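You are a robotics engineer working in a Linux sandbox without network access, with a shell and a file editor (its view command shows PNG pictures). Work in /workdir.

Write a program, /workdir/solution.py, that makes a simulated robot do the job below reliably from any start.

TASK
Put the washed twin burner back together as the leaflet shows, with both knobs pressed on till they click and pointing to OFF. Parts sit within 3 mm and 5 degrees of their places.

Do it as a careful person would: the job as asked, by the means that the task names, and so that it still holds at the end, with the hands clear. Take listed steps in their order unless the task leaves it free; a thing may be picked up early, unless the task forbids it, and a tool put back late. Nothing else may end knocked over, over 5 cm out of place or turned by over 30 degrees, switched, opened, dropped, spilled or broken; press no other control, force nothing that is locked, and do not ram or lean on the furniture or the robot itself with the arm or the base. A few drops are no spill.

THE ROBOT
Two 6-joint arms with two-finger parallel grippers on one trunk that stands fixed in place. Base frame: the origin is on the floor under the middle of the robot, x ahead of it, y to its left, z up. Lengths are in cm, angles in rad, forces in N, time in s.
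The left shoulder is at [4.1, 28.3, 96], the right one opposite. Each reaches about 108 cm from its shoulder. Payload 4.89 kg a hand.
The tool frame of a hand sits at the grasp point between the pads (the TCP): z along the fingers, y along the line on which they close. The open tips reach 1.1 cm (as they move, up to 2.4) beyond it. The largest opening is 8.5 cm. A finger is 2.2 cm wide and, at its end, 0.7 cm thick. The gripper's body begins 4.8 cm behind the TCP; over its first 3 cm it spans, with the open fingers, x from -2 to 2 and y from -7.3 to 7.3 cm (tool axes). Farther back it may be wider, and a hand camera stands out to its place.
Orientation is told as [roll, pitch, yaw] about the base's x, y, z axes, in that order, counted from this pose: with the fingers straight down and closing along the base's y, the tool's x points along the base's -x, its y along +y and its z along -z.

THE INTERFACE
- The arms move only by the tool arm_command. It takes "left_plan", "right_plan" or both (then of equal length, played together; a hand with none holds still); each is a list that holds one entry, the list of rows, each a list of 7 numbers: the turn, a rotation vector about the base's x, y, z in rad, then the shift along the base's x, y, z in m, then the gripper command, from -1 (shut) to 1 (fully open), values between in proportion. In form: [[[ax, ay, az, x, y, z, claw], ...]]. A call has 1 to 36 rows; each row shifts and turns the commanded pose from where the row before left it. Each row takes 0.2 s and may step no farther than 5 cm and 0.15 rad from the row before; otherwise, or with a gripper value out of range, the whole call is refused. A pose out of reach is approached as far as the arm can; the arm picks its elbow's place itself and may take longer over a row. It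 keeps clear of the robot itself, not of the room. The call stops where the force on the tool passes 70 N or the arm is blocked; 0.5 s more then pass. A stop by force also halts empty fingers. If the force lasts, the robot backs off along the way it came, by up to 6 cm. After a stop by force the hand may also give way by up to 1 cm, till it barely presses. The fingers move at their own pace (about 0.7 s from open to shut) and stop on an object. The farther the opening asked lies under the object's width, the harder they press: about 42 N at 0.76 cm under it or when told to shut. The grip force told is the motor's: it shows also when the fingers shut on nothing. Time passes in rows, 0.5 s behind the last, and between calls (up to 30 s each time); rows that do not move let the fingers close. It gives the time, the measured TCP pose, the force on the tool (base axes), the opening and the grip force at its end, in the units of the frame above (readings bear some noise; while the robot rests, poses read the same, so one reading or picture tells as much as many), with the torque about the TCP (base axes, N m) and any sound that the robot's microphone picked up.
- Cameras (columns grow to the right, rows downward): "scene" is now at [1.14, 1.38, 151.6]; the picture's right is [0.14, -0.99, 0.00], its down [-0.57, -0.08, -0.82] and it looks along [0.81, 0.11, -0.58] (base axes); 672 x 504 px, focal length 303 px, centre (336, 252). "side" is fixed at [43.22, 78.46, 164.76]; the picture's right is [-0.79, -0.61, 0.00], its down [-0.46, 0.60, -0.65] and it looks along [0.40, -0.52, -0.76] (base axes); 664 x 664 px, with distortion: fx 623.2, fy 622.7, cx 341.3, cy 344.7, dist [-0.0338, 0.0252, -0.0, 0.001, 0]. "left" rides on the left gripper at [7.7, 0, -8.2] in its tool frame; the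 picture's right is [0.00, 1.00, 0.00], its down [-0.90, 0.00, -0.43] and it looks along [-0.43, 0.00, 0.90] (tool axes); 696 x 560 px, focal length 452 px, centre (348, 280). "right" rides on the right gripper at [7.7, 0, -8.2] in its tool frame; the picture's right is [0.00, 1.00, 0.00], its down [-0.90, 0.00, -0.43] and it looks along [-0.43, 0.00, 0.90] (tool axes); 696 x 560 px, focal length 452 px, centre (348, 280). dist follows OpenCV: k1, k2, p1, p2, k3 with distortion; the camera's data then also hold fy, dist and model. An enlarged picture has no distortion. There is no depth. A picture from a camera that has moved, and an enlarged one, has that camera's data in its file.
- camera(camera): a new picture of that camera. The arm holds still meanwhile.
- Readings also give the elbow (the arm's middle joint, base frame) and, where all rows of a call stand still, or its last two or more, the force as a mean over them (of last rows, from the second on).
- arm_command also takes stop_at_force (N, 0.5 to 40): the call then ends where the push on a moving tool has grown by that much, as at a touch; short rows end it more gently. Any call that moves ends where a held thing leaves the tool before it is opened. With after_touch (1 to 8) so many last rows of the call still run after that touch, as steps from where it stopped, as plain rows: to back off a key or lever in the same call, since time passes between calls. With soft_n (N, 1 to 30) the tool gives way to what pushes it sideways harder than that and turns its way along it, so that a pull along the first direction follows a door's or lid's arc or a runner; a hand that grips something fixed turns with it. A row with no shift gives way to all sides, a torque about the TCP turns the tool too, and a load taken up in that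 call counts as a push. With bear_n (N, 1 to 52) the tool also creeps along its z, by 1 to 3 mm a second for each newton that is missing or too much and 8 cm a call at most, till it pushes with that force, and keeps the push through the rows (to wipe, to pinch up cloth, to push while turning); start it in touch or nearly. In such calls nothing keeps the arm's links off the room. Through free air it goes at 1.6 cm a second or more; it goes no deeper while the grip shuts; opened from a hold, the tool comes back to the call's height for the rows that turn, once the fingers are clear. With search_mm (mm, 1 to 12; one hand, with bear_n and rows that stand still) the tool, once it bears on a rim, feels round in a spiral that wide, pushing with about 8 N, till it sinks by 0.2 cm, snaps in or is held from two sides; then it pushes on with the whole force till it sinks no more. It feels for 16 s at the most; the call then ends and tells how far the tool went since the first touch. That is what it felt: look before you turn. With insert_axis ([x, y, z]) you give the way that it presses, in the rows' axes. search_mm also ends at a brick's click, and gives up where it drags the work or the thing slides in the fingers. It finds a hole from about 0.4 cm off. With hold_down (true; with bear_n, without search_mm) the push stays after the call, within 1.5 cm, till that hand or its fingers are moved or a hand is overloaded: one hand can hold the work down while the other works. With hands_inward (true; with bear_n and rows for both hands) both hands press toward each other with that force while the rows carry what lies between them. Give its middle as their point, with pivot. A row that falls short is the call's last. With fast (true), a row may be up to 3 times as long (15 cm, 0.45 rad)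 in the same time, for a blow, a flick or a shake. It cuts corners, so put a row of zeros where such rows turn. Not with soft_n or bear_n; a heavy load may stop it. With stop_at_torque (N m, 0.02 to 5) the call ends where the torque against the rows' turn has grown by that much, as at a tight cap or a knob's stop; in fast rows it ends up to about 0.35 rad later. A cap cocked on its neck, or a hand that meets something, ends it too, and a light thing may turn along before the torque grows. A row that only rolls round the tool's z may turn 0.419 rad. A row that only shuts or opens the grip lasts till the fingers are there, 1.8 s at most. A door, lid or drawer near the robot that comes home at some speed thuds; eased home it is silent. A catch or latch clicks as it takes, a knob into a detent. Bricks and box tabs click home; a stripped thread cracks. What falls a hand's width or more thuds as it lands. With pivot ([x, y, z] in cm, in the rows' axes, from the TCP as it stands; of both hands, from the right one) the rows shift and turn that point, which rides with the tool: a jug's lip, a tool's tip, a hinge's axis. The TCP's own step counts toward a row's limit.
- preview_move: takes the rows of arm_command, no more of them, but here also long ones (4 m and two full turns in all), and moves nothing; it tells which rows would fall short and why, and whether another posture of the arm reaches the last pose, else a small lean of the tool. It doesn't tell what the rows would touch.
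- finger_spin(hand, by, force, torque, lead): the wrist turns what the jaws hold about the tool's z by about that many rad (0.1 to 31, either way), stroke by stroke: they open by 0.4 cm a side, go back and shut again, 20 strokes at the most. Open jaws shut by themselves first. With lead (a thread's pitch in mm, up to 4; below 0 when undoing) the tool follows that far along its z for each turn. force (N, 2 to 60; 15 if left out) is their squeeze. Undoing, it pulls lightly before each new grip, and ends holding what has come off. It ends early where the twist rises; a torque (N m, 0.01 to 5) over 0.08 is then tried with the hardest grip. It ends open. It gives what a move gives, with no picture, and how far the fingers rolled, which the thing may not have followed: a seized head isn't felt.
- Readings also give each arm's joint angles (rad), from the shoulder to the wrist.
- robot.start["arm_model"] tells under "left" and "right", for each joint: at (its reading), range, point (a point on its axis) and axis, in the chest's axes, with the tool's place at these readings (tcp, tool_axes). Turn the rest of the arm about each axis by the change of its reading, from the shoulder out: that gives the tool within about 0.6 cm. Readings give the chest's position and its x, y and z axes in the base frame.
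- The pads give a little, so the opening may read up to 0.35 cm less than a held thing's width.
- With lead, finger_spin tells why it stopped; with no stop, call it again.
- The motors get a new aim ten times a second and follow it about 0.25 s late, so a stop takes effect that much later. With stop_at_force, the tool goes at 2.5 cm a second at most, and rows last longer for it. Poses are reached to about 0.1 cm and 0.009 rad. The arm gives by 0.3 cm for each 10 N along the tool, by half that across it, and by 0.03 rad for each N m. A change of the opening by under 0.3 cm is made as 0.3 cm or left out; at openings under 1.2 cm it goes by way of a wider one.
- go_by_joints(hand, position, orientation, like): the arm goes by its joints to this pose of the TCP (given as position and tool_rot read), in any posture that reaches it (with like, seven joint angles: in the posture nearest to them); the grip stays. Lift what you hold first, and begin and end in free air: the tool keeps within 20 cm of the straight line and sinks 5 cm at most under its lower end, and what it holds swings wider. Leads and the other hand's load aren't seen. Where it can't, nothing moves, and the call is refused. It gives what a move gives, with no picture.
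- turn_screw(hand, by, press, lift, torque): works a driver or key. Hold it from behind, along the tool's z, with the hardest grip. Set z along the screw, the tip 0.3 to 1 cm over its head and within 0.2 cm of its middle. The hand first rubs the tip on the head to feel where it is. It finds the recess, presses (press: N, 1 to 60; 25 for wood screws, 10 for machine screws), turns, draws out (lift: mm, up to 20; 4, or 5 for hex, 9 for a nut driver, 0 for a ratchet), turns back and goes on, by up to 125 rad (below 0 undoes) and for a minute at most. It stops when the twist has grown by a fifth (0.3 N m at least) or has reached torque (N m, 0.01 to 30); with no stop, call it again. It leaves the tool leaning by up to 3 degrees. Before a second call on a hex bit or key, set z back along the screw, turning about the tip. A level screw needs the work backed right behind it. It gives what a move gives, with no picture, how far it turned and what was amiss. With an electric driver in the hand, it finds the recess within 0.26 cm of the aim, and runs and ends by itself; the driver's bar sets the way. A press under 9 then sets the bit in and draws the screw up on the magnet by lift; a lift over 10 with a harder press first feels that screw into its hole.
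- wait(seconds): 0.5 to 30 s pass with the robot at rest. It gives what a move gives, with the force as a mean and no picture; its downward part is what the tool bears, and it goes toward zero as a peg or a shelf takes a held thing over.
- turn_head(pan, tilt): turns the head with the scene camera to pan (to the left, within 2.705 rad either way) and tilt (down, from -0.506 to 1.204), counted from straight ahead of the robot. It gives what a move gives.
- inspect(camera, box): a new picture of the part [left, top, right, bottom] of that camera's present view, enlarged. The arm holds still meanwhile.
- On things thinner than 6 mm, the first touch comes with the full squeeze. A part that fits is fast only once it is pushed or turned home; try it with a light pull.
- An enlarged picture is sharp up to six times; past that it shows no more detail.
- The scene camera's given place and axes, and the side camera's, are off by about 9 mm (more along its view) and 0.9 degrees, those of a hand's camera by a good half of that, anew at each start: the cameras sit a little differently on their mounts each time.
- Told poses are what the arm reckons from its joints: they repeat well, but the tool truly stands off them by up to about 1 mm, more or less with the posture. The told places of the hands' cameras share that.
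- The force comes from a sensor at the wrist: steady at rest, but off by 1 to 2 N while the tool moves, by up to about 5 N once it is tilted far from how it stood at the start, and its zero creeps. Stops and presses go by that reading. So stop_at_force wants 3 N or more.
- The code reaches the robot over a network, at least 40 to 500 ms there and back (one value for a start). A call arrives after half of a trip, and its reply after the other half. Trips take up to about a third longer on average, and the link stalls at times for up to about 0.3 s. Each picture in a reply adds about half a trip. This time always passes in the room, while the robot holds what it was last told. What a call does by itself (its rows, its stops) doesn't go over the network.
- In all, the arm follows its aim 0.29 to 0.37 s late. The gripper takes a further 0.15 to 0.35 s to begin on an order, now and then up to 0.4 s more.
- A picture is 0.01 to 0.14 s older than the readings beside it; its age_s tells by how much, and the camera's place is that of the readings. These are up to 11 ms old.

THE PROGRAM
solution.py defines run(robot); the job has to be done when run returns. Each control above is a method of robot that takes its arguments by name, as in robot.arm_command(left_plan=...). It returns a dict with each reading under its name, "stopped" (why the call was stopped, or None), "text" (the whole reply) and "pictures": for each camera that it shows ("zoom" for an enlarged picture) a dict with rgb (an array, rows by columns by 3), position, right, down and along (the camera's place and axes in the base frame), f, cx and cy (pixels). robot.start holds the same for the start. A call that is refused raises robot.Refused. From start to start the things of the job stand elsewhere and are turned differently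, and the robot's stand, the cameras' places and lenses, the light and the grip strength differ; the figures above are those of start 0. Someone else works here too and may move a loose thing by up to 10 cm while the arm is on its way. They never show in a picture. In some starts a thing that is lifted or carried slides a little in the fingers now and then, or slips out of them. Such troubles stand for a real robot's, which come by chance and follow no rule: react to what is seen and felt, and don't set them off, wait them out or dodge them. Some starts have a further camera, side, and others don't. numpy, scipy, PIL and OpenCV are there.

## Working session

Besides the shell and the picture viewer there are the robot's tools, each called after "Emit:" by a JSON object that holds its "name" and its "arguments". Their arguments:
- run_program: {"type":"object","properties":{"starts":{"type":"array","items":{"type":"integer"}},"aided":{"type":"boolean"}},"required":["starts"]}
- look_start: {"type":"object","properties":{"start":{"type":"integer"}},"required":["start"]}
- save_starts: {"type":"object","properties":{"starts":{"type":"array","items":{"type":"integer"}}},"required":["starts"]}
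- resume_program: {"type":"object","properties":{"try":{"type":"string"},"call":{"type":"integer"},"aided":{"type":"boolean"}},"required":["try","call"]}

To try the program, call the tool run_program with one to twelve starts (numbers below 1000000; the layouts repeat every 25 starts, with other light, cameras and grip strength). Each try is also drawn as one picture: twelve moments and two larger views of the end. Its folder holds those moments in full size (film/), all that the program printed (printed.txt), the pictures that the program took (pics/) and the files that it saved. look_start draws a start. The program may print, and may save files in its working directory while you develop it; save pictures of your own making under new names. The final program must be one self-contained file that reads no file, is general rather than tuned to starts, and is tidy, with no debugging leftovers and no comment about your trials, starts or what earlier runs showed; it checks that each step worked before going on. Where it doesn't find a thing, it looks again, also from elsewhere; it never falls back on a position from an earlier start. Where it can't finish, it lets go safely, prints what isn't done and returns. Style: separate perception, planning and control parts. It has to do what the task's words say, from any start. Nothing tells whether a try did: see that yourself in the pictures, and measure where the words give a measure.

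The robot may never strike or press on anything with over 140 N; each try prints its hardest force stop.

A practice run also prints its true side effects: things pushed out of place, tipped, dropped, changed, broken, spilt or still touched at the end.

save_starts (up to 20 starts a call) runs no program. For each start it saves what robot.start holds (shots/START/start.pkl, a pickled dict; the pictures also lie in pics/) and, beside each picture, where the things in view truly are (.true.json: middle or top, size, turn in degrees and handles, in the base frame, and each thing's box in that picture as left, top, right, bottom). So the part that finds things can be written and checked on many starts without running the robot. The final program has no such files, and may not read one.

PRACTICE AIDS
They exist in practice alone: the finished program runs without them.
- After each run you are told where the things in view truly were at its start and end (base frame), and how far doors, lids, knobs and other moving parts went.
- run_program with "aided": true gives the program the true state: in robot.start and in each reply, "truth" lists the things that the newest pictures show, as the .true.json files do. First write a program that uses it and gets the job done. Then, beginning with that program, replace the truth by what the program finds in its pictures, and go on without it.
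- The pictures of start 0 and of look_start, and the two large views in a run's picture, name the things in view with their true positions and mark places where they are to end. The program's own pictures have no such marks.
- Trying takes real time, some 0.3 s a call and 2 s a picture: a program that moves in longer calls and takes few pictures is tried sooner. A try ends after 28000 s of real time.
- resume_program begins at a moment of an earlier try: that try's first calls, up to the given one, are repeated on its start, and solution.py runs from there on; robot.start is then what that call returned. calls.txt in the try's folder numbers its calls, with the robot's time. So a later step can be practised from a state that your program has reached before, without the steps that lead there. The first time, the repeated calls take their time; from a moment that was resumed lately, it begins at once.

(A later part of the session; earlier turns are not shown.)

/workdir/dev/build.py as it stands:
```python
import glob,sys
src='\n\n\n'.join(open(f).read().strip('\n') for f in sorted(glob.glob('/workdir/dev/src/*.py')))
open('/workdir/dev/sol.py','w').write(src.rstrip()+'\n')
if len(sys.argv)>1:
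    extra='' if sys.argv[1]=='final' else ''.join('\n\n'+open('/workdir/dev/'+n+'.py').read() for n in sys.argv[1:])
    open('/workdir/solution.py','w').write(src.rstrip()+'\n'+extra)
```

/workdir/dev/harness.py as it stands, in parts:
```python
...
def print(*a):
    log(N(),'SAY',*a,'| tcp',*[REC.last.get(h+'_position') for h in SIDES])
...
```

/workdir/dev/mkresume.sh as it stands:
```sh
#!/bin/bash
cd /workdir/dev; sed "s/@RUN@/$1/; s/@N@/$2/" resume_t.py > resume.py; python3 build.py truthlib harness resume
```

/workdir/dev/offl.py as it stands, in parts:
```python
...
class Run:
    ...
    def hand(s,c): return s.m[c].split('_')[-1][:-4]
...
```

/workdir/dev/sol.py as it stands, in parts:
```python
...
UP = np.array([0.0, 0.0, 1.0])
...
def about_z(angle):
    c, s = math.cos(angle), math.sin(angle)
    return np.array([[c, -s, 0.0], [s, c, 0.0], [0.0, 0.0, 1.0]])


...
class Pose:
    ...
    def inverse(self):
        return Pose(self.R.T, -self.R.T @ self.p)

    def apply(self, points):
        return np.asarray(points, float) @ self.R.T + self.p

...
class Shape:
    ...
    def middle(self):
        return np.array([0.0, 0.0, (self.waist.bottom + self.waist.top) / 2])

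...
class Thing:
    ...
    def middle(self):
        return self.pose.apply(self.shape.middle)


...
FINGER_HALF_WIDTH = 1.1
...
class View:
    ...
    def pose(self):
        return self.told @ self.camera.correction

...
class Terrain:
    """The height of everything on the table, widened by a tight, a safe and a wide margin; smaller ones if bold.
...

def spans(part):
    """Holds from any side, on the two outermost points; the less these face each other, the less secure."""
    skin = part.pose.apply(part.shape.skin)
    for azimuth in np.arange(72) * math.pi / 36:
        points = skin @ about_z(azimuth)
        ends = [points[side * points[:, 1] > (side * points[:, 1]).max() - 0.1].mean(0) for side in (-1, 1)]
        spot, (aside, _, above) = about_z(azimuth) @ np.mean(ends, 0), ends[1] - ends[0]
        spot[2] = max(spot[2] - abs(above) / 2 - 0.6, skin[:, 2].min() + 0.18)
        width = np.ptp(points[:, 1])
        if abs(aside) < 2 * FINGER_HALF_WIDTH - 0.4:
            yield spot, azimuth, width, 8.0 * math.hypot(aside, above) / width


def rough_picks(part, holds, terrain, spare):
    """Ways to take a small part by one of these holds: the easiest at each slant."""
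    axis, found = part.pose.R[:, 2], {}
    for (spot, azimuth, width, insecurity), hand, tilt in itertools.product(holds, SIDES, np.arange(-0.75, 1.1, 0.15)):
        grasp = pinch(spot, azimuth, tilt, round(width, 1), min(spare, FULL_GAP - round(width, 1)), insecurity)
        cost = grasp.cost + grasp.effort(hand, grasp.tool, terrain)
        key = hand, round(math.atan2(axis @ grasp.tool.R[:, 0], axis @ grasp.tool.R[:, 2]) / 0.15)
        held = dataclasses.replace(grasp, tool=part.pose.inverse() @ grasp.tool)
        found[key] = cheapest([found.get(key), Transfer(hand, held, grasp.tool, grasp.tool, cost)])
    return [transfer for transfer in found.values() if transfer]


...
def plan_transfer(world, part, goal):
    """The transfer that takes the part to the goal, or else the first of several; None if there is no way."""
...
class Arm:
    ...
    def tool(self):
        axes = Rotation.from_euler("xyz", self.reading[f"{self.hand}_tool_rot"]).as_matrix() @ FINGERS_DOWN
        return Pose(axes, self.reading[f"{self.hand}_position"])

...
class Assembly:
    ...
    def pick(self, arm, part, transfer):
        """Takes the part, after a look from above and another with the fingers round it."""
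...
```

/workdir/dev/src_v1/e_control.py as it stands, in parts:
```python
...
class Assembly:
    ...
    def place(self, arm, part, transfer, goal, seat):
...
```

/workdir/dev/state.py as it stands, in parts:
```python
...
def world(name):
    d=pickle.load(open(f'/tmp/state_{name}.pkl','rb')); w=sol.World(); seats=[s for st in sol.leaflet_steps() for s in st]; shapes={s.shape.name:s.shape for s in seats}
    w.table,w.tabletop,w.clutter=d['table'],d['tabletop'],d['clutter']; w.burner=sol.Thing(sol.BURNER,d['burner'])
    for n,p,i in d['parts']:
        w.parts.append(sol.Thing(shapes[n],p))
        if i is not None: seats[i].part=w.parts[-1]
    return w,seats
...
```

View /tmp/m.png

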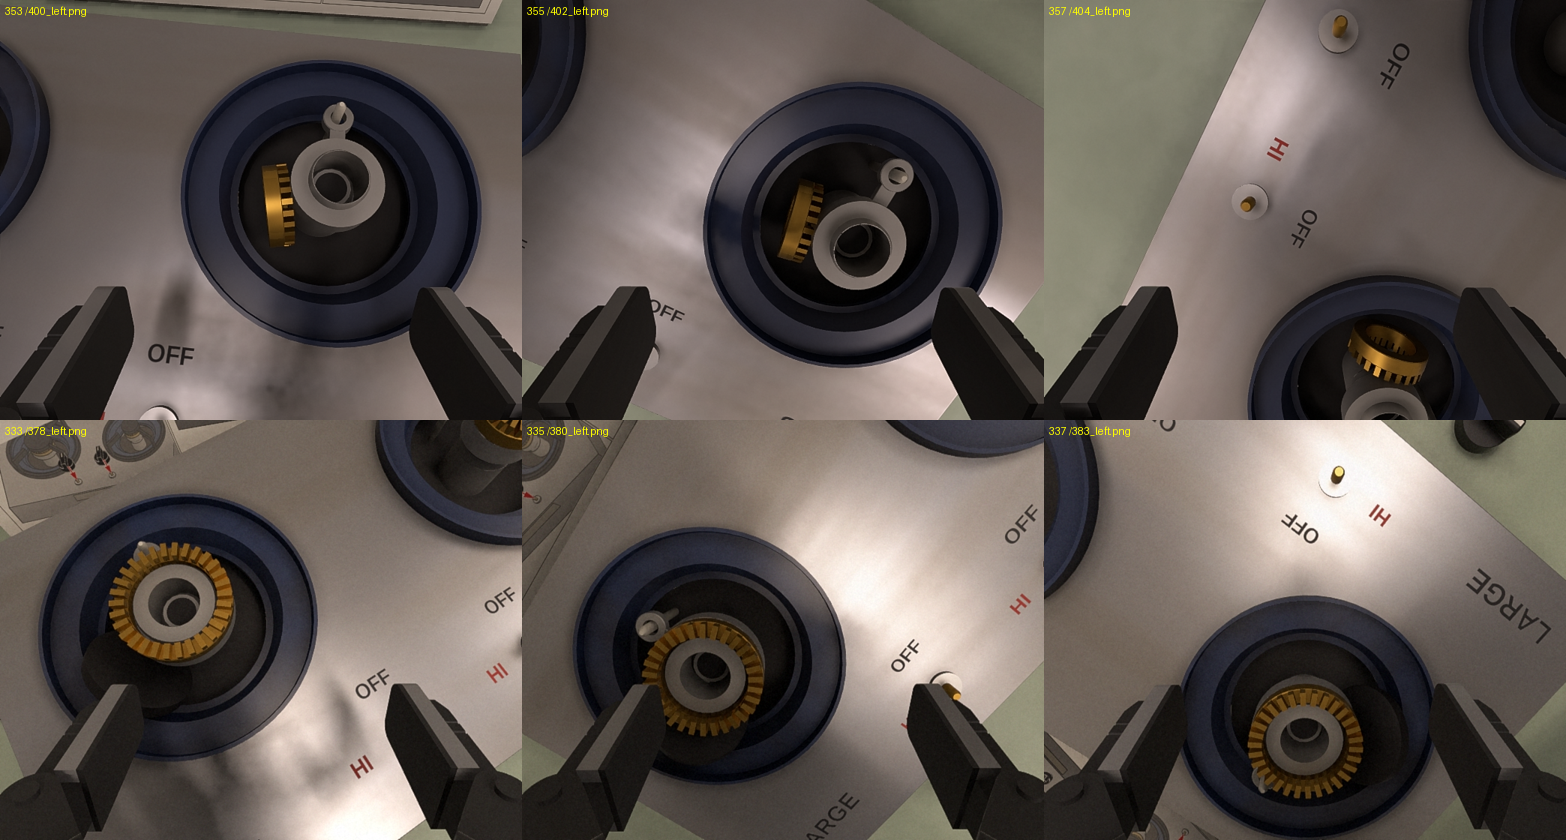

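```bash
cd /workdir/dev; cat > t54.py <<'EOF'
from state import *
from sol import *
np.set_printoptions(precision=2,suppress=True)
for name in('023_start116','023_start118'):
    w,seats=world(name); part=[p for p in w.parts if p.shape.name=='small flame ring'][0]; axis=part.pose.R[:,2]
    print(name,part.middle,axis)
    for bold in(False,True):
        T=Terrain(w,part,bold=bold)
        for h in(-0.25,0,0.3,0.6,0.9,1.2):
            R=part.shape.waist.outer; width=2*math.sqrt(R*R-max(h,0)**2)
            holds=[(part.middle+h*UP,math.atan2(axis[1],axis[0])+k*math.pi+d,width,0) for k in(0,1) for d in(-.17,0,.17)]
            for spare in(1.6,0.8):
                p=rough_picks(part,holds,T,spare); print(' bold',bold,'h',h,'spare',spare,[(t.hand[0],round(math.asin(t.pick.R[2,0]),2)) for t in p][:8])
EOF
python3 t54.py
```

```text
023_start116 [92.51 10.9  80.11] [ 0.34 -0.94  0.05]
 bold False h -0.25 spare 1.6 []
 bold False h -0.25 spare 0.8 []
 bold False h 0 spare 1.6 []
 bold False h 0 spare 0.8 []
 bold False h 0.3 spare 1.6 []
 bold False h 0.3 spare 0.8 []
 bold False h 0.6 spare 1.6 []
 bold False h 0.6 spare 0.8 []
 bold False h 0.9 spare 1.6 []
 bold False h 0.9 spare 0.8 []
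 bold False h 1.2 spare 1.6 [('l', 1.05)]
 bold False h 1.2 spare 0.8 [('l', 1.05)]
 bold True h -0.25 spare 1.6 []
 bold True h -0.25 spare 0.8 []
 bold True h 0 spare 1.6 []
 bold True h 0 spare 0.8 []
 bold True h 0.3 spare 1.6 []
 bold True h 0.3 spare 0.8 [('l', 0.9)]
 bold True h 0.6 spare 1.6 []
 bold True h 0.6 spare 0.8 []
 bold True h 0.9 spare 1.6 [('l', 0.9), ('l', 1.05)]
 bold True h 0.9 spare 0.8 [('l', 0.9), ('l', 1.05)]
 bold True h 1.2 spare 1.6 [('l', 0.9), ('l', 1.05)]
 bold True h 1.2 spare 0.8 [('l', 0.9), ('l', 1.05)]
023_start118 [87.61 24.44 80.3 ] [ 0.25  0.97 -0.05]
 bold False h -0.25 spare 1.6 []
 bold False h -0.25 spare 0.8 []
 bold False h 0 spare 1.6 []
 bold False h 0 spare 0.8 []
 bold False h 0.3 spare 1.6 []
 bold False h 0.3 spare 0.8 []
 bold False h 0.6 spare 1.6 []
 bold False h 0.6 spare 0.8 []
 bold False h 0.9 spare 1.6 [('l', 0.75), ('l', 0.9), ('l', -0.75)]
 bold False h 0.9 spare 0.8 [('l', 0.75), ('l', 0.9), ('l', -0.75)]
 bold False h 1.2 spare 1.6 [('l', 1.05)]
 bold False h 1.2 spare 0.8 [('l', 1.05)]
 bold True h -0.25 spare 1.6 []
 bold True h -0.25 spare 0.8 []
 bold True h 0 spare 1.6 []
 bold True h 0 spare 0.8 [('l', 0.0), ('l', 0.0)]
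 bold True h 0.3 spare 1.6 [('l', -0.3), ('l', -0.15), ('l', 0.9), ('l', 0.15), ('l', 0.3)]
 bold True h 0.3 spare 0.8 [('l', -0.3), ('l', -0.15), ('l', 0.0), ('l', 0.9), ('l', 0.0), ('l', 0.15), ('l', 0.3)]
 bold True h 0.6 spare 1.6 [('l', -0.45), ('l', -0.3), ('l', -0.15), ('l', 0.0), ('l', 0.9), ('l', 1.05), ('l', 0.0), ('l', 0.15)]
 bold True h 0.6 spare 0.8 [('l', -0.45), ('l', -0.3), ('l', -0.15), ('l', 0.0), ('l', 0.9), ('l', 1.05), ('l', 0.0), ('l', 0.15)]
 bold True h 0.9 spare 1.6 [('l', -0.15), ('l', 0.75), ('l', 0.9), ('l', 1.05), ('l', -0.75), ('l', 0.15)]
 bold True h 0.9 spare 0.8 [('l', -0.15), ('l', 0.75), ('l', 0.9), ('l', 1.05), ('l', -0.75), ('l', 0.15)]
 bold True h 1.2 spare 1.6 [('l', -0.6), ('l', -0.45), ('l', -0.3), ('l', -0.15), ('l', 0.6), ('l', 0.75), ('l', 0.9), ('l', 1.05)]
 bold True h 1.2 spare 0.8 [('l', -0.6), ('l', -0.45), ('l', -0.3), ('l', -0.15), ('l', 0.6), ('l', 0.75), ('l', 0.9), ('l', 1.05)]
```

```bash
cd /workdir/dev; python3 - <<'EOF'
s=open('src/d_planning.py').read()
a=s.index('def spans'); b=s.index('def rough_picks')
s=s[:a]+'''def spans(part):
    """Holds from any side on the two outermost points of a part, or of its top only; best where these face squarely."""
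    skin = part.pose.apply(part.shape.skin)
    bottom, top = skin[:, 2].min(), skin[:, 2].max()
    floors = [z for z in (bottom + 0.18, part.middle[2] + 0.3, part.middle[2] + 0.8) if z < top - 0.6]
    for floor, azimuth in itertools.product(floors, np.arange(72) * math.pi / 36):
        points = skin[skin[:, 2] > floor - 0.2] @ about_z(azimuth)
        ends = [points[side * points[:, 1] > (side * points[:, 1]).max() - 0.1].mean(0) for side in (-1, 1)]
        spot, (aside, _, above) = about_z(azimuth) @ np.mean(ends, 0), ends[1] - ends[0]
        spot[2], width = max(spot[2] - abs(above) / 2 - 0.6, floor), np.ptp(points[:, 1])
        if abs(aside) < 2 * FINGER_HALF_WIDTH - 0.4:
            yield spot, azimuth, width, 8.0 * math.hypot(aside, above) / width + 2.0 * (floor - bottom)


'''+s[b:]
open('src/d_planning.py','w').write(s)
EOF
python3 build.py; cat > t55.py <<'EOF'
from state import *
from sol import *
import time
np.set_printoptions(precision=2,suppress=True)
for name in('023_start116','023_start118'):
    w,seats=world(name); part=[p for p in w.parts if p.shape.name=='small flame ring'][0]; seat=[s for s in seats if s.shape is part.shape][0]
    t0=time.time(); t=plan_transfer(w,part,w.burner.pose@seat.place)
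    print(name,t and (t.hand,t.cost,t.grasp.width,t.grasp.opening,t.grasp.cost,t.pick.p-part.middle,math.asin(t.pick.R[2,0]),t.pick.R[:,1]@part.pose.R[:,2],math.asin(t.place.R[2,0]),(t.place@t.grasp.tool.inverse()).lean),time.time()-t0)
EOF
python3 t55.py; ./mkresume.sh 023_start118 294
```

```text
023_start116 ('left', np.float64(33.02293769104489), np.float64(4.2), np.float64(5.800000000000001), np.float64(6.094225070006535), array([-0.52,  1.42,  3.05]), 0.9000000000000004, np.float64(0.005830576569230926), 1.3500000000000025, 1.0754751118522143) 0.9382593631744385
023_start118 ('left', np.float64(28.55679402541462), np.float64(4.2), np.float64(5.800000000000001), np.float64(6.7000923384588), array([0.4 , 1.12, 3.05]), 0.9000000000000004, np.float64(0.09268019952772825), -0.6499999999999995, 0.11582519081262198) 1.2264492511749268
```

Emit:
{"name": "resume_program", "arguments": {"try": "023_start118", "call": 294, "aided": true}}

```text
start 118: the program ran to its end; ended at 804 s after 0 calls; force stops 0; side effects: none; picture: runs/024_start118/film.png
truly, at the start (base frame, cm): twin burner middle [88.7, 10.7, 78.7], turned 87.0 degrees; drip pan middle [69.6, 44.3, 75.0], turned -84.0 degrees; large burner head middle [66.8, 29.7, 75.4], turned -144.0 degrees; large flame ring middle [67.4, 1.5, 74.6], turned 140.0 degrees; large burner cap middle [101.1, 40.2, 74.7], turned -27.0 degrees; round pan stand middle [91.0, 56.1, 76.4], turned 163.0 degrees; drip pan middle [75.2, -39.2, 75.0], turned 132.0 degrees; small burner head middle [68.8, -8.9, 75.4], turned 177.0 degrees; small flame ring middle [64.8, 11.8, 74.6], turned -167.0 degrees; small burner cap middle [88.3, -16.9, 74.7], turned -85.0 degrees; round pan stand middle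 [100.9, -34.7, 76.4], turned -41.0 degrees; burner knob middle [71.4, 20.1, 75.4], turned -83.0 degrees; burner knob middle [77.5, -17.3, 75.4], turned 37.0 degrees
truly, at the end (base frame, cm): twin burner middle [88.7, 10.7, 78.7], turned 87.0 degrees; drip pan middle [86.6, 22.1, 80.8], turned -102.0 degrees; large burner head middle [84.6, -0.4, 82.0], turned 87.0 degrees; large flame ring middle [85.4, -0.4, 83.4], turned -88.0 degrees; large burner cap middle [101.1, 40.2, 74.7], turned -27.0 degrees; round pan stand middle [91.0, 56.1, 76.4], turned 163.0 degrees; drip pan middle [85.3, -0.4, 80.8], turned 153.0 degrees; small burner head middle [85.4, 22.0, 82.0], turned 86.0 degrees; small flame ring middle [87.6, 24.5, 80.2], turned -18.0 degrees; small burner cap middle [88.4, -16.9, 74.7], turned -85.0 degrees; round pan stand middle [100.9, -34.7, 76.4], turned -41.0 degrees; burner knob middle [71.4, 20.1, 75.4], turned -83.0 degrees; burner knob middle [77.5, -17.3, 75.4], turned 36.0 degrees; leaflet middle [118.3, 1.9, 87.3], turned -82.0 degrees
#257 SAY Looking again: the left arm did not get through (None). | tcp [69.05, 20.9, 105.46] [51.91, -49.94, 1
calls 257 real 161 cpu 158
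```

```bash
cd /workdir/dev && ls src && wc -l src/* && cat build.py && diff -r src_v6 src
```

```text
a_geometry.py
b_shapes.py
c_perception.py
d_planning.py
e_control.py
  117 src/a_geometry.py
  287 src/b_shapes.py
  556 src/c_perception.py
  416 src/d_planning.py
  534 src/e_control.py
 1910 total
import glob,sys
src='\n\n\n'.join(open(f).read().strip('\n') for f in sorted(glob.glob('/workdir/dev/src/*.py')))
open('/workdir/dev/sol.py','w').write(src.rstrip()+'\n')
if len(sys.argv)>1:
    extra='' if sys.argv[1]=='final' else ''.join('\n\n'+open('/workdir/dev/'+n+'.py').read() for n in sys.argv[1:])
    open('/workdir/solution.py','w').write(src.rstrip()+'\n'+extra)
diff -r src_v6/b_shapes.py src/b_shapes.py
79,80c79,81
<         """Points inside the widest solid, which show the part's colour from any side."""
<         return circle_points(max((self.waist.inner + self.waist.outer) / 2, self.waist.outer - 0.9), self.middle[2], 24)
---
>         """Points near the top of the widest solid, which show the part's colour from any side."""
>         radius = max((self.waist.inner + self.waist.outer) / 2, self.waist.outer - 0.9)
>         return circle_points(radius, self.middle[2] + 0.3, 24)
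diff -r src_v6/c_perception.py src/c_perception.py
318,320c318,323
<     shifts = level_shifts(extent, 0.12)
<     pose = guess.shifted(shifts[rough_scores(shape, guess, shifts, views, 0.08, hiders).argmax()])
<     return fit(shape, best_turn(shape, pose, views, hiders, any_turn), views, prior, hiders, reaches=(0.2, 0.1, 0.07))
---
>     shifts, fits = level_shifts(extent, 0.12), []
>     for pose in (guess.shifted(shifts[rough_scores(shape, guess, shifts, views, 0.08, hiders).argmax()]), guess):
>         if best_fit(fits).support < 0.8:
>             pose = best_turn(shape, pose, views, hiders, any_turn)
>             fits.append(fit(shape, pose, views, prior, hiders, reaches=(0.2, 0.1, 0.07)))
>     return best_fit(fits)
diff -r src_v6/d_planning.py src/d_planning.py
217,218c217,218
< def rough_picks(part, terrain, spare):
<     """Ways to take a small part across its level diameter, whichever way up it lies: the easiest at each slant."""
---
> def diameters(part):
>     """Holds across the level diameter of a small part, whichever way up it lies: (spot, azimuth, width, insecurity)."""
220c220
<     deepest, found = min(0.8, part.middle[2] - hull[:, 2].min() - 0.18), {}
---
>     deepest = min(0.8, part.middle[2] - hull[:, 2].min() - 0.18)
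224,232c224,251
<         if abs(across @ axis) > 0.2 or np.ptp(beside_fingers @ across) > width + 0.15 + 2.0 * abs(across @ axis):
<             continue
<         insecurity = deepest - depth + 2.0 * abs(across @ axis)
<         for hand, tilt in itertools.product(SIDES, np.arange(-0.75, 1.1, 0.15)):
<             grasp = pinch(part.middle - depth * UP, azimuth, tilt, width, spare, insecurity)
<             cost = grasp.cost + grasp.effort(hand, grasp.tool, terrain)
<             key = hand, round(math.atan2(axis @ grasp.tool.R[:, 0], axis @ grasp.tool.R[:, 2]) / 0.15)
<             held = dataclasses.replace(grasp, tool=part.pose.inverse() @ grasp.tool)
<             found[key] = cheapest([found.get(key), Transfer(hand, held, grasp.tool, grasp.tool, cost)])
---
>         askew = abs(across @ axis)
>         if askew <= 0.2 and np.ptp(beside_fingers @ across) <= width + 0.15 + 2.0 * askew:
>             yield part.middle - depth * UP, azimuth, width, deepest - depth + 2.0 * askew
> 
> 
> def spans(part):
>     """Holds from any side on the two outermost points of a part, or of its top only; best where these face squarely."""
>     skin = part.pose.apply(part.shape.skin)
>     bottom, top = skin[:, 2].min(), skin[:, 2].max()
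>     floors = [z for z in (bottom + 0.18, part.middle[2] + 0.3, part.middle[2] + 0.8) if z < top - 0.6]
>     for floor, azimuth in itertools.product(floors, np.arange(72) * math.pi / 36):
>         points = skin[skin[:, 2] > floor - 0.2] @ about_z(azimuth)
>         ends = [points[side * points[:, 1] > (side * points[:, 1]).max() - 0.1].mean(0) for side in (-1, 1)]
>         spot, (aside, _, above) = about_z(azimuth) @ np.mean(ends, 0), ends[1] - ends[0]
>         spot[2], width = max(spot[2] - abs(above) / 2 - 0.6, floor), np.ptp(points[:, 1])
>         if abs(aside) < 2 * FINGER_HALF_WIDTH - 0.4:
>             yield spot, azimuth, width, 8.0 * math.hypot(aside, above) / width + 2.0 * (floor - bottom)
> 
> 
> def rough_picks(part, holds, terrain, spare):
>     """Ways to take a small part by one of these holds: the easiest at each slant."""
>     axis, found = part.pose.R[:, 2], {}
>     for (spot, azimuth, width, insecurity), hand, tilt in itertools.product(holds, SIDES, np.arange(-0.75, 1.1, 0.15)):
>         grasp = pinch(spot, azimuth, tilt, round(width, 1), min(spare, FULL_GAP - round(width, 1)), insecurity)
>         cost = grasp.cost + grasp.effort(hand, grasp.tool, terrain)
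>         key = hand, round(math.atan2(axis @ grasp.tool.R[:, 0], axis @ grasp.tool.R[:, 2]) / 0.15)
>         held = dataclasses.replace(grasp, tool=part.pose.inverse() @ grasp.tool)
>         found[key] = cheapest([found.get(key), Transfer(hand, held, grasp.tool, grasp.tool, cost)])
255,257c274,276
< def plan_righting(world, part, terrain):
<     """A transfer that leaves an overturned or badly placed small part upright on the table."""
<     picks = rough_picks(part, terrain, 1.6) or rough_picks(part, terrain, 0.8)
---
> def plan_righting(world, part, terrain, holds):
>     """A transfer that leaves an overturned or badly placed small part on open table, upright if it can."""
>     picks = rough_picks(part, holds(part), terrain, 1.6) or rough_picks(part, holds(part), terrain, 0.8)
274,276c293,294
<     shape = part.shape
<     for bold in (False, True):
<         terrain = Terrain(world, part, bold=bold)
---
>     shape, terrains = part.shape, [Terrain(world, part, bold=bold) for bold in (False, True)]
>     for terrain in terrains:
285c303
<         transfer = transfer or (plan_righting(world, part, terrain) if shape.small else None)
---
>         transfer = transfer or (plan_righting(world, part, terrain, diameters) if shape.small else None)
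288c306,308
<     return None
---
>     if not (shape.small and places):
>         return None
>     return next(filter(None, (plan_righting(world, part, terrain, spans) for terrain in terrains)), None)
diff -r src_v6/e_control.py src/e_control.py
243a244,250
>     def search_near(self, arm, shape, views, near, distance):
>         """The best fit of a part within this distance of a place, which may be one of its empty seats."""
>         search, burner = Search(shape, views, self.world), self.burner_seen_by[arm.hand]
>         places = [burner @ seat.place for seat in self.seats if seat.shape is shape and not seat.part]
>         return best_fit([search.anyhow(TABLE_GRID.within(near, distance), [near])]
>                         + [search.refine(place) for place in places if math.dist(place.p[:2], near[:2]) < 3.0])
> 
249,253c256
<         search = Search(shape, views, world)
<         burner = self.burner_seen_by[arm.hand]
<         places = [burner @ seat.place for seat in self.seats if seat.shape is shape and not seat.part]
<         found = best_fit([search.anyhow(TABLE_GRID.within(near, 15.0), [near])]
<                          + [search.refine(place) for place in places if math.dist(place.p[:2], near[:2]) < 3.0])
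---
>         found = self.search_near(arm, shape, views, near, 15.0)
261c264
<             found = Search(shape, views + latest, world).anyhow(TABLE_GRID.within(near, 10.0), [near])
---
>             found = self.search_near(arm, shape, views + latest, near, 10.0)
```

```bash
cd /workdir/dev && python3 build.py final && sed -n 1,410p /workdir/solution.py
```

```text
"""Reassembles a twin gas burner with a two-armed robot.

The file has five sections: geometry, the shapes of the parts, perception, planning and control.
Lengths are in cm, angles in rad and forces in N.
"""
import contextlib
import copy
import dataclasses
import functools
import itertools
import math
import re
from dataclasses import dataclass

import cv2
import numpy as np
from scipy.spatial.transform import Rotation

# ======================================================================================================
# Geometry
# ======================================================================================================

UP = np.array([0.0, 0.0, 1.0])
FINGERS_DOWN = np.diag([-1.0, 1.0, -1.0])


def rotation(vector):
    return Rotation.from_rotvec(vector).as_matrix()


def rotation_vector(matrix):
    return Rotation.from_matrix(matrix).as_rotvec()


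def about_z(angle):
    c, s = math.cos(angle), math.sin(angle)
    return np.array([[c, -s, 0.0], [s, c, 0.0], [0.0, 0.0, 1.0]])


def wrap(angle, period=2 * math.pi):
    return (angle + period / 2) % period - period / 2


def unit(vectors):
    return vectors / (np.linalg.norm(vectors, axis=-1, keepdims=True) + 1e-12)


def tool_axes(azimuth, tilt):
    """Fingers down, tilted so that the hand's camera rises, then turned about the vertical."""
    return about_z(azimuth) @ rotation([0.0, tilt, 0.0]) @ FINGERS_DOWN


def twist_and_swing(matrix):
    """Splits a rotation into a lean (a level rotation vector) followed by a turn about the vertical."""
    twist = math.atan2(matrix[1, 0] - matrix[0, 1], matrix[0, 0] + matrix[1, 1])
    return twist, rotation_vector(about_z(-twist) @ matrix)


class Pose:
    """A rigid frame: axes R (as columns) and origin p."""

    def __init__(self, R=np.eye(3), p=(0.0, 0.0, 0.0)):
        self.R, self.p = np.array(R, float), np.array(p, float)

    @classmethod
    def level(cls, x, y, z, yaw=0.0):
        return cls(about_z(yaw), (x, y, z))

    def __matmul__(self, other):
        return Pose(self.R @ other.R, self.R @ other.p + self.p)

    def inverse(self):
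        return Pose(self.R.T, -self.R.T @ self.p)

    def apply(self, points):
        return np.asarray(points, float) @ self.R.T + self.p

    def local(self, points):
        return (np.asarray(points, float) - self.p) @ self.R

    def shifted(self, shift):
        return Pose(self.R, self.p + shift)

    def raised(self, height):
        return self.shifted(height * UP)

    def turned(self, angle):
        return Pose(self.R @ about_z(angle), self.p)

    def nudged(self, step):
        """Moved by a shift and a rotation vector about its own origin, both in the outer axes."""
        return Pose(rotation(step[3:]) @ self.R, self.p + step[:3])

    def step_from(self, other):
        return np.concatenate([self.p - other.p, rotation_vector(self.R @ other.R.T)])

    @property
    def yaw(self):
        return twist_and_swing(self.R)[0]

    @property
    def lean(self):
        return math.acos(np.clip(self.R[2, 2], -1.0, 1.0))


def box_surface(low, high, spacing):
    """Points that cover the faces of an axis-aligned box."""
    low, high = np.minimum(low, high), np.maximum(low, high)
    axes = [np.linspace(a, b, int(math.ceil((b - a) / spacing)) + 1) for a, b in zip(low, high)]
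    points = np.stack(np.meshgrid(*axes), -1).reshape(-1, 3)
    return points[(np.isclose(points, low) | np.isclose(points, high)).any(1)]


def circle_points(radius, z, count, x=0.0, y=0.0):
    angles = (np.arange(count) + 0.5) * 2 * math.pi / count
    return np.stack([x + radius * np.cos(angles), y + radius * np.sin(angles), np.full(count, float(z))], 1)


# ======================================================================================================
# Shapes of the burner, its parts and the robot
# ======================================================================================================


@dataclass
class Tube:
    """An upright solid ring; a cylinder where the inner radius is zero."""
    inner: float
    outer: float
    bottom: float
    top: float
    x: float = 0.0
    y: float = 0.0

    def blocks(self, points, eye, slack):
        rays = eye - points
        rise = np.where(np.abs(rays[:, 2]) < 1e-6, 1e-6, rays[:, 2])
        a, b = (self.bottom + slack - points[:, 2]) / rise, (self.top - slack - points[:, 2]) / rise
        enter, leave = np.clip(np.minimum(a, b), 0, 1), np.clip(np.maximum(a, b), 0, 1)
        start, run = points[:, :2] - (self.x, self.y), rays[:, :2]
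        nearest = np.clip(-(start * run).sum(1) / ((run * run).sum(1) + 1e-12), enter, leave)
        radii = [np.linalg.norm(start + t[:, None] * run, axis=1) for t in (nearest, enter, leave)]
        in_wall = np.maximum(radii[1], radii[2]) > self.inner + slack if self.inner else True
        return (leave > enter) & (radii[0] < self.outer - slack) & in_wall

    def surface(self, spacing):
        radii = np.linspace(self.inner, self.outer, int(math.ceil((self.outer - self.inner) / spacing)) + 1)
        return np.vstack([circle_points(r, z, int(2 * math.pi * r / spacing) + 3, self.x, self.y)
                          for r in radii for z in (self.bottom, self.top)])


@dataclass
class Block:
    """A solid box, turned about the shape's axis."""
    low: tuple
    high: tuple
    yaw: float = 0.0

    def blocks(self, points, eye, slack):
        axes = about_z(self.yaw)
        start, rays = points @ axes, (eye - points) @ axes
        rays = np.where(np.abs(rays) < 1e-6, 1e-6, rays)
        a, b = (np.add(self.low, slack) - start) / rays, (np.subtract(self.high, slack) - start) / rays
        return np.minimum(np.maximum(a, b).min(1), 1) > np.maximum(np.minimum(a, b).max(1), 0)

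    def surface(self, spacing):
        return box_surface(self.low, self.high, spacing) @ about_z(self.yaw).T


class Shape:
    """A rigid thing: solids that hide and collide, and edges that show in a picture.

    The origin is at the bottom of its axis. It looks the same after a turn by 2 pi / symmetry (0: any turn).
    Its first solid is the widest. rims: (radius, z) of circular edges round the axis; dashed: such edges with gaps,
    used while its turn is not known; lines: polylines; rods: cylinders seen in outline.
    """

    def __init__(self, name, solids, rims=(), dashed=(), lines=(), rods=(), symmetry=1, colour=None, spacing=0.25):
        self.name, self.solids, self.rods, self.symmetry, self.colour = name, solids, rods, symmetry, colour
        self.waist = solids[0]
        self.keyed = symmetry in (1, 4)
        rims, dashed = ([self._along(loop(r, z, max(16, int(2 * math.pi * r / spacing))), math.inf) for r, z in circles]
                        for circles in (rims, dashed))
        self._round_edges = rims + dashed
        self._edges = rims + [self._along(np.asarray(line, float), spacing) for line in lines]
        self.skin = np.vstack([solid.surface(0.25) for solid in solids])
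        self.hull = np.vstack([solid.surface(0.9) for solid in solids])
        self.radius = np.linalg.norm(self.skin[:, :2], axis=1).max()
        self.small = self.radius < 6.0

    @property
    def middle(self):
        return np.array([0.0, 0.0, (self.waist.bottom + self.waist.top) / 2])

    @property
    def core(self):
        """Points near the top of the widest solid, which show the part's colour from any side."""
        radius = max((self.waist.inner + self.waist.outer) / 2, self.waist.outer - 0.9)
        return circle_points(radius, self.middle[2] + 0.3, 24)

    @staticmethod
    def _along(line, spacing):
        points, tangents = [], []
        for a, b in zip(line[:-1], line[1:]):
            count = max(1, round(np.linalg.norm(b - a) / spacing))
            points += [a + (b - a) * (i + 0.5) / count for i in range(count)]
            tangents += [unit(b - a)] * count
        return np.array(points), np.array(tangents)

    def turns(self):
        """Turns about its axis that make no difference to how it is held or seated."""
        return np.linspace(0, 2 * math.pi, self.symmetry if self.keyed else 72, endpoint=False)

    def hides(self, points, eye, slack=0.04):
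        hidden = np.zeros(len(points), bool)
        for solid in self.solids:
            hidden |= solid.blocks(points, eye, slack)
        return hidden

    def outline(self, eye, rims_only=False):
        """The edge points, with their tangents, that show from the eye (all in the shape's frame)."""
        pieces = list(self._round_edges if rims_only else self._edges)
        for rod in self.rods:
            dx, dy = eye[0] - rod.x, eye[1] - rod.y
            if math.hypot(dx, dy) > 0.12 * abs(eye[2]) + rod.outer:
                for side in (-1, 1):
                    angle = math.atan2(dy, dx) + side * math.acos(rod.outer / math.hypot(dx, dy))
                    x, y = rod.x + rod.outer * math.cos(angle), rod.y + rod.outer * math.sin(angle)
                    pieces.append(self._along(np.array([(x, y, rod.bottom), (x, y, rod.top)]), 0.25))
        points, tangents = (np.vstack(column) for column in zip(*pieces))
        shown = ~self.hides(points, eye)
        return points[shown], tangents[shown]


def loop(radius, z, count, x=0.0, y=0.0):
    """A closed polyline whose sides touch the circle at their middles."""
    corners = circle_points(radius / math.cos(math.pi / count), z, count, x, y)
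    return np.vstack([corners, corners[:1]])


def rectangle(x0, x1, half_width, z, yaw=0.0):
    corners = [(x0, -half_width), (x1, -half_width), (x1, half_width), (x0, half_width), (x0, -half_width)]
    return np.array([(x, y, z) for x, y in corners]) @ about_z(yaw).T


TABLE_COLOUR, BLACK, GREY, BLUE, BRASS = range(5)
BURNER_HEIGHT = 7.0
WELLS = {"large": (-11.2, 2.7), "small": (11.2, 2.7)}
WELL_RADIUS, WELL_DEPTH = 5.96, 3.0
SPINDLES = [(-4.5, -8.9), (4.5, -8.9)]
PIN_OFFSET = 3.7


def burner_shape():
    """Its frame lies on the top plate, x along the length, y to the rear."""
    floor = -WELL_DEPTH
    solids = [Block((-22, -12.5, -BURNER_HEIGHT), (22, 12.5, floor)),
              Block((-22, -12.5, floor), (22, -3.3, 0)), Block((-22, 8.7, floor), (22, 12.5, 0))]
    solids += [Block((x0, -3.3, floor), (x1, 8.7, 0)) for x0, x1 in ((-22, -17.2), (-5.2, 5.2), (17.2, 22))]
    lines, rods = [rectangle(-22, 22, 12.5, 0)], []
    for x, y in WELLS.values():
        well = loop(5.93, 0, 20) @ about_z(math.pi / 20).T + (x, y, 0)
        lines += [well, loop(1.8, -0.4, 28, x, y), loop(0.78, 0.85, 20, x, y), loop(0.99, 0.85, 20, x, y)]
        rods.append(Tube(0, 0.25, -0.2, 2.3, x, y + PIN_OFFSET))
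        solids += [Tube(6.05, 8.5, floor, 0, x, y), Tube(0, 1.8, floor, -0.4, x, y), Tube(0, 1.15, -0.4, 0.75, x, y),
                   Tube(0, 0.25, floor, 2.4, x, y + PIN_OFFSET)]
    for x, y in SPINDLES:
        lines += [loop(0.9, 0.3, 28, x, y), loop(0.2, 1.58, 10, x, y)]
        rods.append(Tube(0, 0.3, 0.4, 1.45, x, y))
        solids += [Tube(0, 0.9, 0, 0.3, x, y), Tube(0, 0.3, 0.3, 1.55, x, y)]
    return Shape("burner", solids, lines=lines, rods=rods, spacing=0.8)


def pan_shape():
    solids = [Tube(5.62, 7.4, 1.1, 1.35), Tube(7.19, 7.4, 1.1, 2.1), Tube(5.4, 5.7, 0.3, 1.1), Tube(4.67, 5.4, 0, 0.25)]
    return Shape("drip pan", solids, rims=[(7.4, 2.1), (7.19, 2.1), (7.4, 1.1), (4.67, 0.25), (4.67, 0), (5.62, 1.35)],
                 symmetry=0, colour=BLUE, spacing=0.5)


def head_shape(size, radius):
    """Its eye, which goes over the igniter pin, points along x."""
    boss = radius - 0.82
    solids = [Tube(1.27, radius, 0.95, 2.2), Tube(1.27, 1.8, 0, 0.95), Tube(1.27, boss - 0.04, 2.2, 2.8),
              Tube(0.415, 0.78, 1.0, 1.6, PIN_OFFSET), Block((radius - 0.1, -0.37, 1.0), (3.1, 0.37, 1.55))]
    rims = [(radius, 2.2), (radius, 0.95), (1.27, 2.8), (1.8, 0), (1.27, 0)]
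    if boss > 1.7:
        rims.append((boss - 0.08, 2.8))
    eye = [loop(0.77, 1.58, 24, PIN_OFFSET), loop(0.415, 1.6, 16, PIN_OFFSET), loop(0.77, 1.0, 24, PIN_OFFSET)]
    return Shape(f"{size} burner head", solids, rims=rims, lines=eye, colour=GREY)


def ring_shape(size, radius, teeth):
    inner = radius - 0.72
    tops = [rectangle(inner, radius - 0.02, 0.14, 1.3, 2 * math.pi * k / teeth) for k in range(teeth)]
    return Shape(f"{size} flame ring", [Tube(inner, radius, 0, 1.3)], rims=[(radius, 0), (inner, 0)],
                 dashed=[(radius - 0.02, 1.3), (inner, 1.3)], lines=tops, symmetry=teeth, colour=BRASS, spacing=0.35)


def cap_shape(size, radius):
    solids = [Tube(0, radius, 0.6, 1.37), Tube(0, radius - 0.85, 0, 0.6)]
    return Shape(f"{size} burner cap", solids, rims=[(radius - 0.02, 1.37), (radius, 0.6), (radius - 0.85, 0)],
                 symmetry=0, colour=BLACK)


def stand_shape():
    solids, lines = [Tube(7.6, 8.3, 0, 0.9)], []
    for yaw in np.arange(4) * math.pi / 2:
        solids += [Block((4.0, -0.3, 3.8), (8.35, 0.3, 4.8), yaw), Block((7.5, -0.3, 0.9), (8.3, 0.3, 3.8), yaw)]
        lines.append(rectangle(4.0, 8.33, 0.29, 4.78, yaw))
    return Shape("pan stand", solids, rims=[(8.3, 0.9), (8.3, 0), (7.6, 0.9), (7.6, 0)], lines=lines, symmetry=4,
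                 colour=BLACK, spacing=0.5)


def knob_shape():
    """Its white mark points along x. The edges of its bar are rounded."""
    solids = [Tube(0, 1.8, 0, 1.3), Block((-1.8, -0.49, 1.3), (1.8, 0.49, 2.5)),
              Block((-1.6, -0.3, 2.5), (1.6, 0.3, 2.75))]
    corners = [(1.55, 0.24, 2.5), (-1.55, 0.24, 2.5), (-1.55, -0.24, 2.5), (1.55, -0.24, 2.5)]
    bar = [corner + about_z((k + i / 2) * math.pi / 2) @ (0.25, 0, 0)
           for k, corner in enumerate(corners) for i in range(3)]
    mark = rectangle(0.4, 1.6, 0.17, 2.8)
    return Shape("knob", solids, rims=[(1.8, 1.3), (1.8, 0), (0.33, 0)], lines=[mark, bar + bar[:1]], colour=BLACK,
                 spacing=0.12)


BURNER, PAN, STAND, KNOB = burner_shape(), pan_shape(), stand_shape(), knob_shape()
RADII = {"large": 2.9, "small": 2.2}
HEADS = {size: head_shape(size, radius) for size, radius in RADII.items()}
RINGS = {size: ring_shape(size, RADII[size], teeth) for size, teeth in (("large", 30), ("small", 24))}
CAPS = {size: cap_shape(size, radius) for size, radius in RADII.items()}


@dataclass(eq=False)
class Thing:
    """A shape at a pose."""
    shape: Shape
    pose: Pose

    @property
    def middle(self):
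        return self.pose.apply(self.shape.middle)


@dataclass(eq=False)
class Seat:
    """Where a part belongs (in the burner's frame), and the seat of the part that centres it."""
    shape: Shape
    place: Pose
    guide: "Seat" = None
    part: Thing = None
    attempts: int = 0
    clicked: bool = False

    def holds(self, part, burner, slack=1.0):
        """Whether the part sits here, with the burner at this pose; the slack widens the limits."""
        offset = (burner @ self.place).inverse() @ part.pose
        turn = wrap(offset.yaw, 2 * math.pi / self.shape.symmetry) if self.shape.keyed else 0.0
        errors = np.linalg.norm(offset.p[:2]) / 0.25, abs(offset.p[2]) / 0.28, offset.lean / 0.06, abs(turn) / 0.065
        return part.shape is self.shape and max(errors) < slack


def leaflet_steps():
    """The pairs of seats, in the leaflet's order. The heads' eyes and the knobs' marks (OFF) point to the rear."""
    rear = math.pi / 2
    pans = {s: Seat(PAN, Pose.level(*WELLS[s], -1.17)) for s in WELLS}
    heads = {s: Seat(HEADS[s], Pose.level(*WELLS[s], -0.4, rear)) for s in WELLS}
    rings = {s: Seat(RINGS[s], Pose.level(*WELLS[s], 1.8), heads[s]) for s in WELLS}
    caps = {s: Seat(CAPS[s], Pose.level(*WELLS[s], 2.5), rings[s]) for s in WELLS}
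    stands = {s: Seat(STAND, Pose.level(*WELLS[s], 0.0, math.pi / 4), pans[s]) for s in WELLS}
    knobs = [Seat(KNOB, Pose.level(x, y, 0.3, rear)) for x, y in SPINDLES]
    return [list(step.values()) for step in (pans, heads, rings, caps, stands)] + [knobs]


SIDES = {"left": 1, "right": -1}
FULL_GAP = 8.53
FINGER_HALF_WIDTH = 1.1
CAMERA_PLACE, CAMERA_AXIS = np.array([7.7, 0.0, -8.2]), np.array([-0.43, 0.0, 0.903])


def arm_base(hand):
    return np.array([6.0, 42.0 * SIDES[hand], 96.0])


def tip_depth(gap):
    """How far the fingertips reach beyond the TCP; they swing forward as they close."""
    return math.sqrt(5.75 ** 2 - (3.7 - (FULL_GAP - gap) / 2) ** 2) - 3.3


def finger_boxes(gap, side):
    """Pad, finger, link and knuckle on one side, as pairs of opposite corners in the tool frame."""
    y, tip = gap / 2, tip_depth(gap)
    return [((-FINGER_HALF_WIDTH, side * y, tip - 3.8), (FINGER_HALF_WIDTH, side * (y + 0.7), tip)),
            ((-0.75, side * (y + 0.7), tip - 4.2), (0.75, side * (y + 1.35), tip - 0.65)),
            ((-2.0, side * (y + 0.4), tip - 6.0), (2.0, side * (y + 1.6), tip - 3.7)),
            ((-1.4, side * (y + 0.7), tip - 6.5), (1.4, side * (y + 3.15), tip - 4.3))]


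def body_boxes(gap):
    """Palm, couplers, motor, connector, camera and wrist."""
    half = max(6.2, gap / 2 + 3.15)
    return [((-2.0, -4.2, -9.5), (2.0, 4.2, -4.8)), ((-1.4, -half, -9.7), (1.4, half, -4.8)),
            ((-3.75, -3.75, -16.0), (3.75, 3.75, -9.5)),
            ((-5.5, -1.5, -12.3), (-3.3, 1.5, -8.0)), ((6.3, -1.7, -11.5), (9.8, 1.7, -7.8)),
            ((-6.0, -6.0, -20.0), (6.0, 6.0, -16.0))]


# ======================================================================================================
# Perception: pictures, model fitting, camera calibration and the search for things
# ======================================================================================================
```

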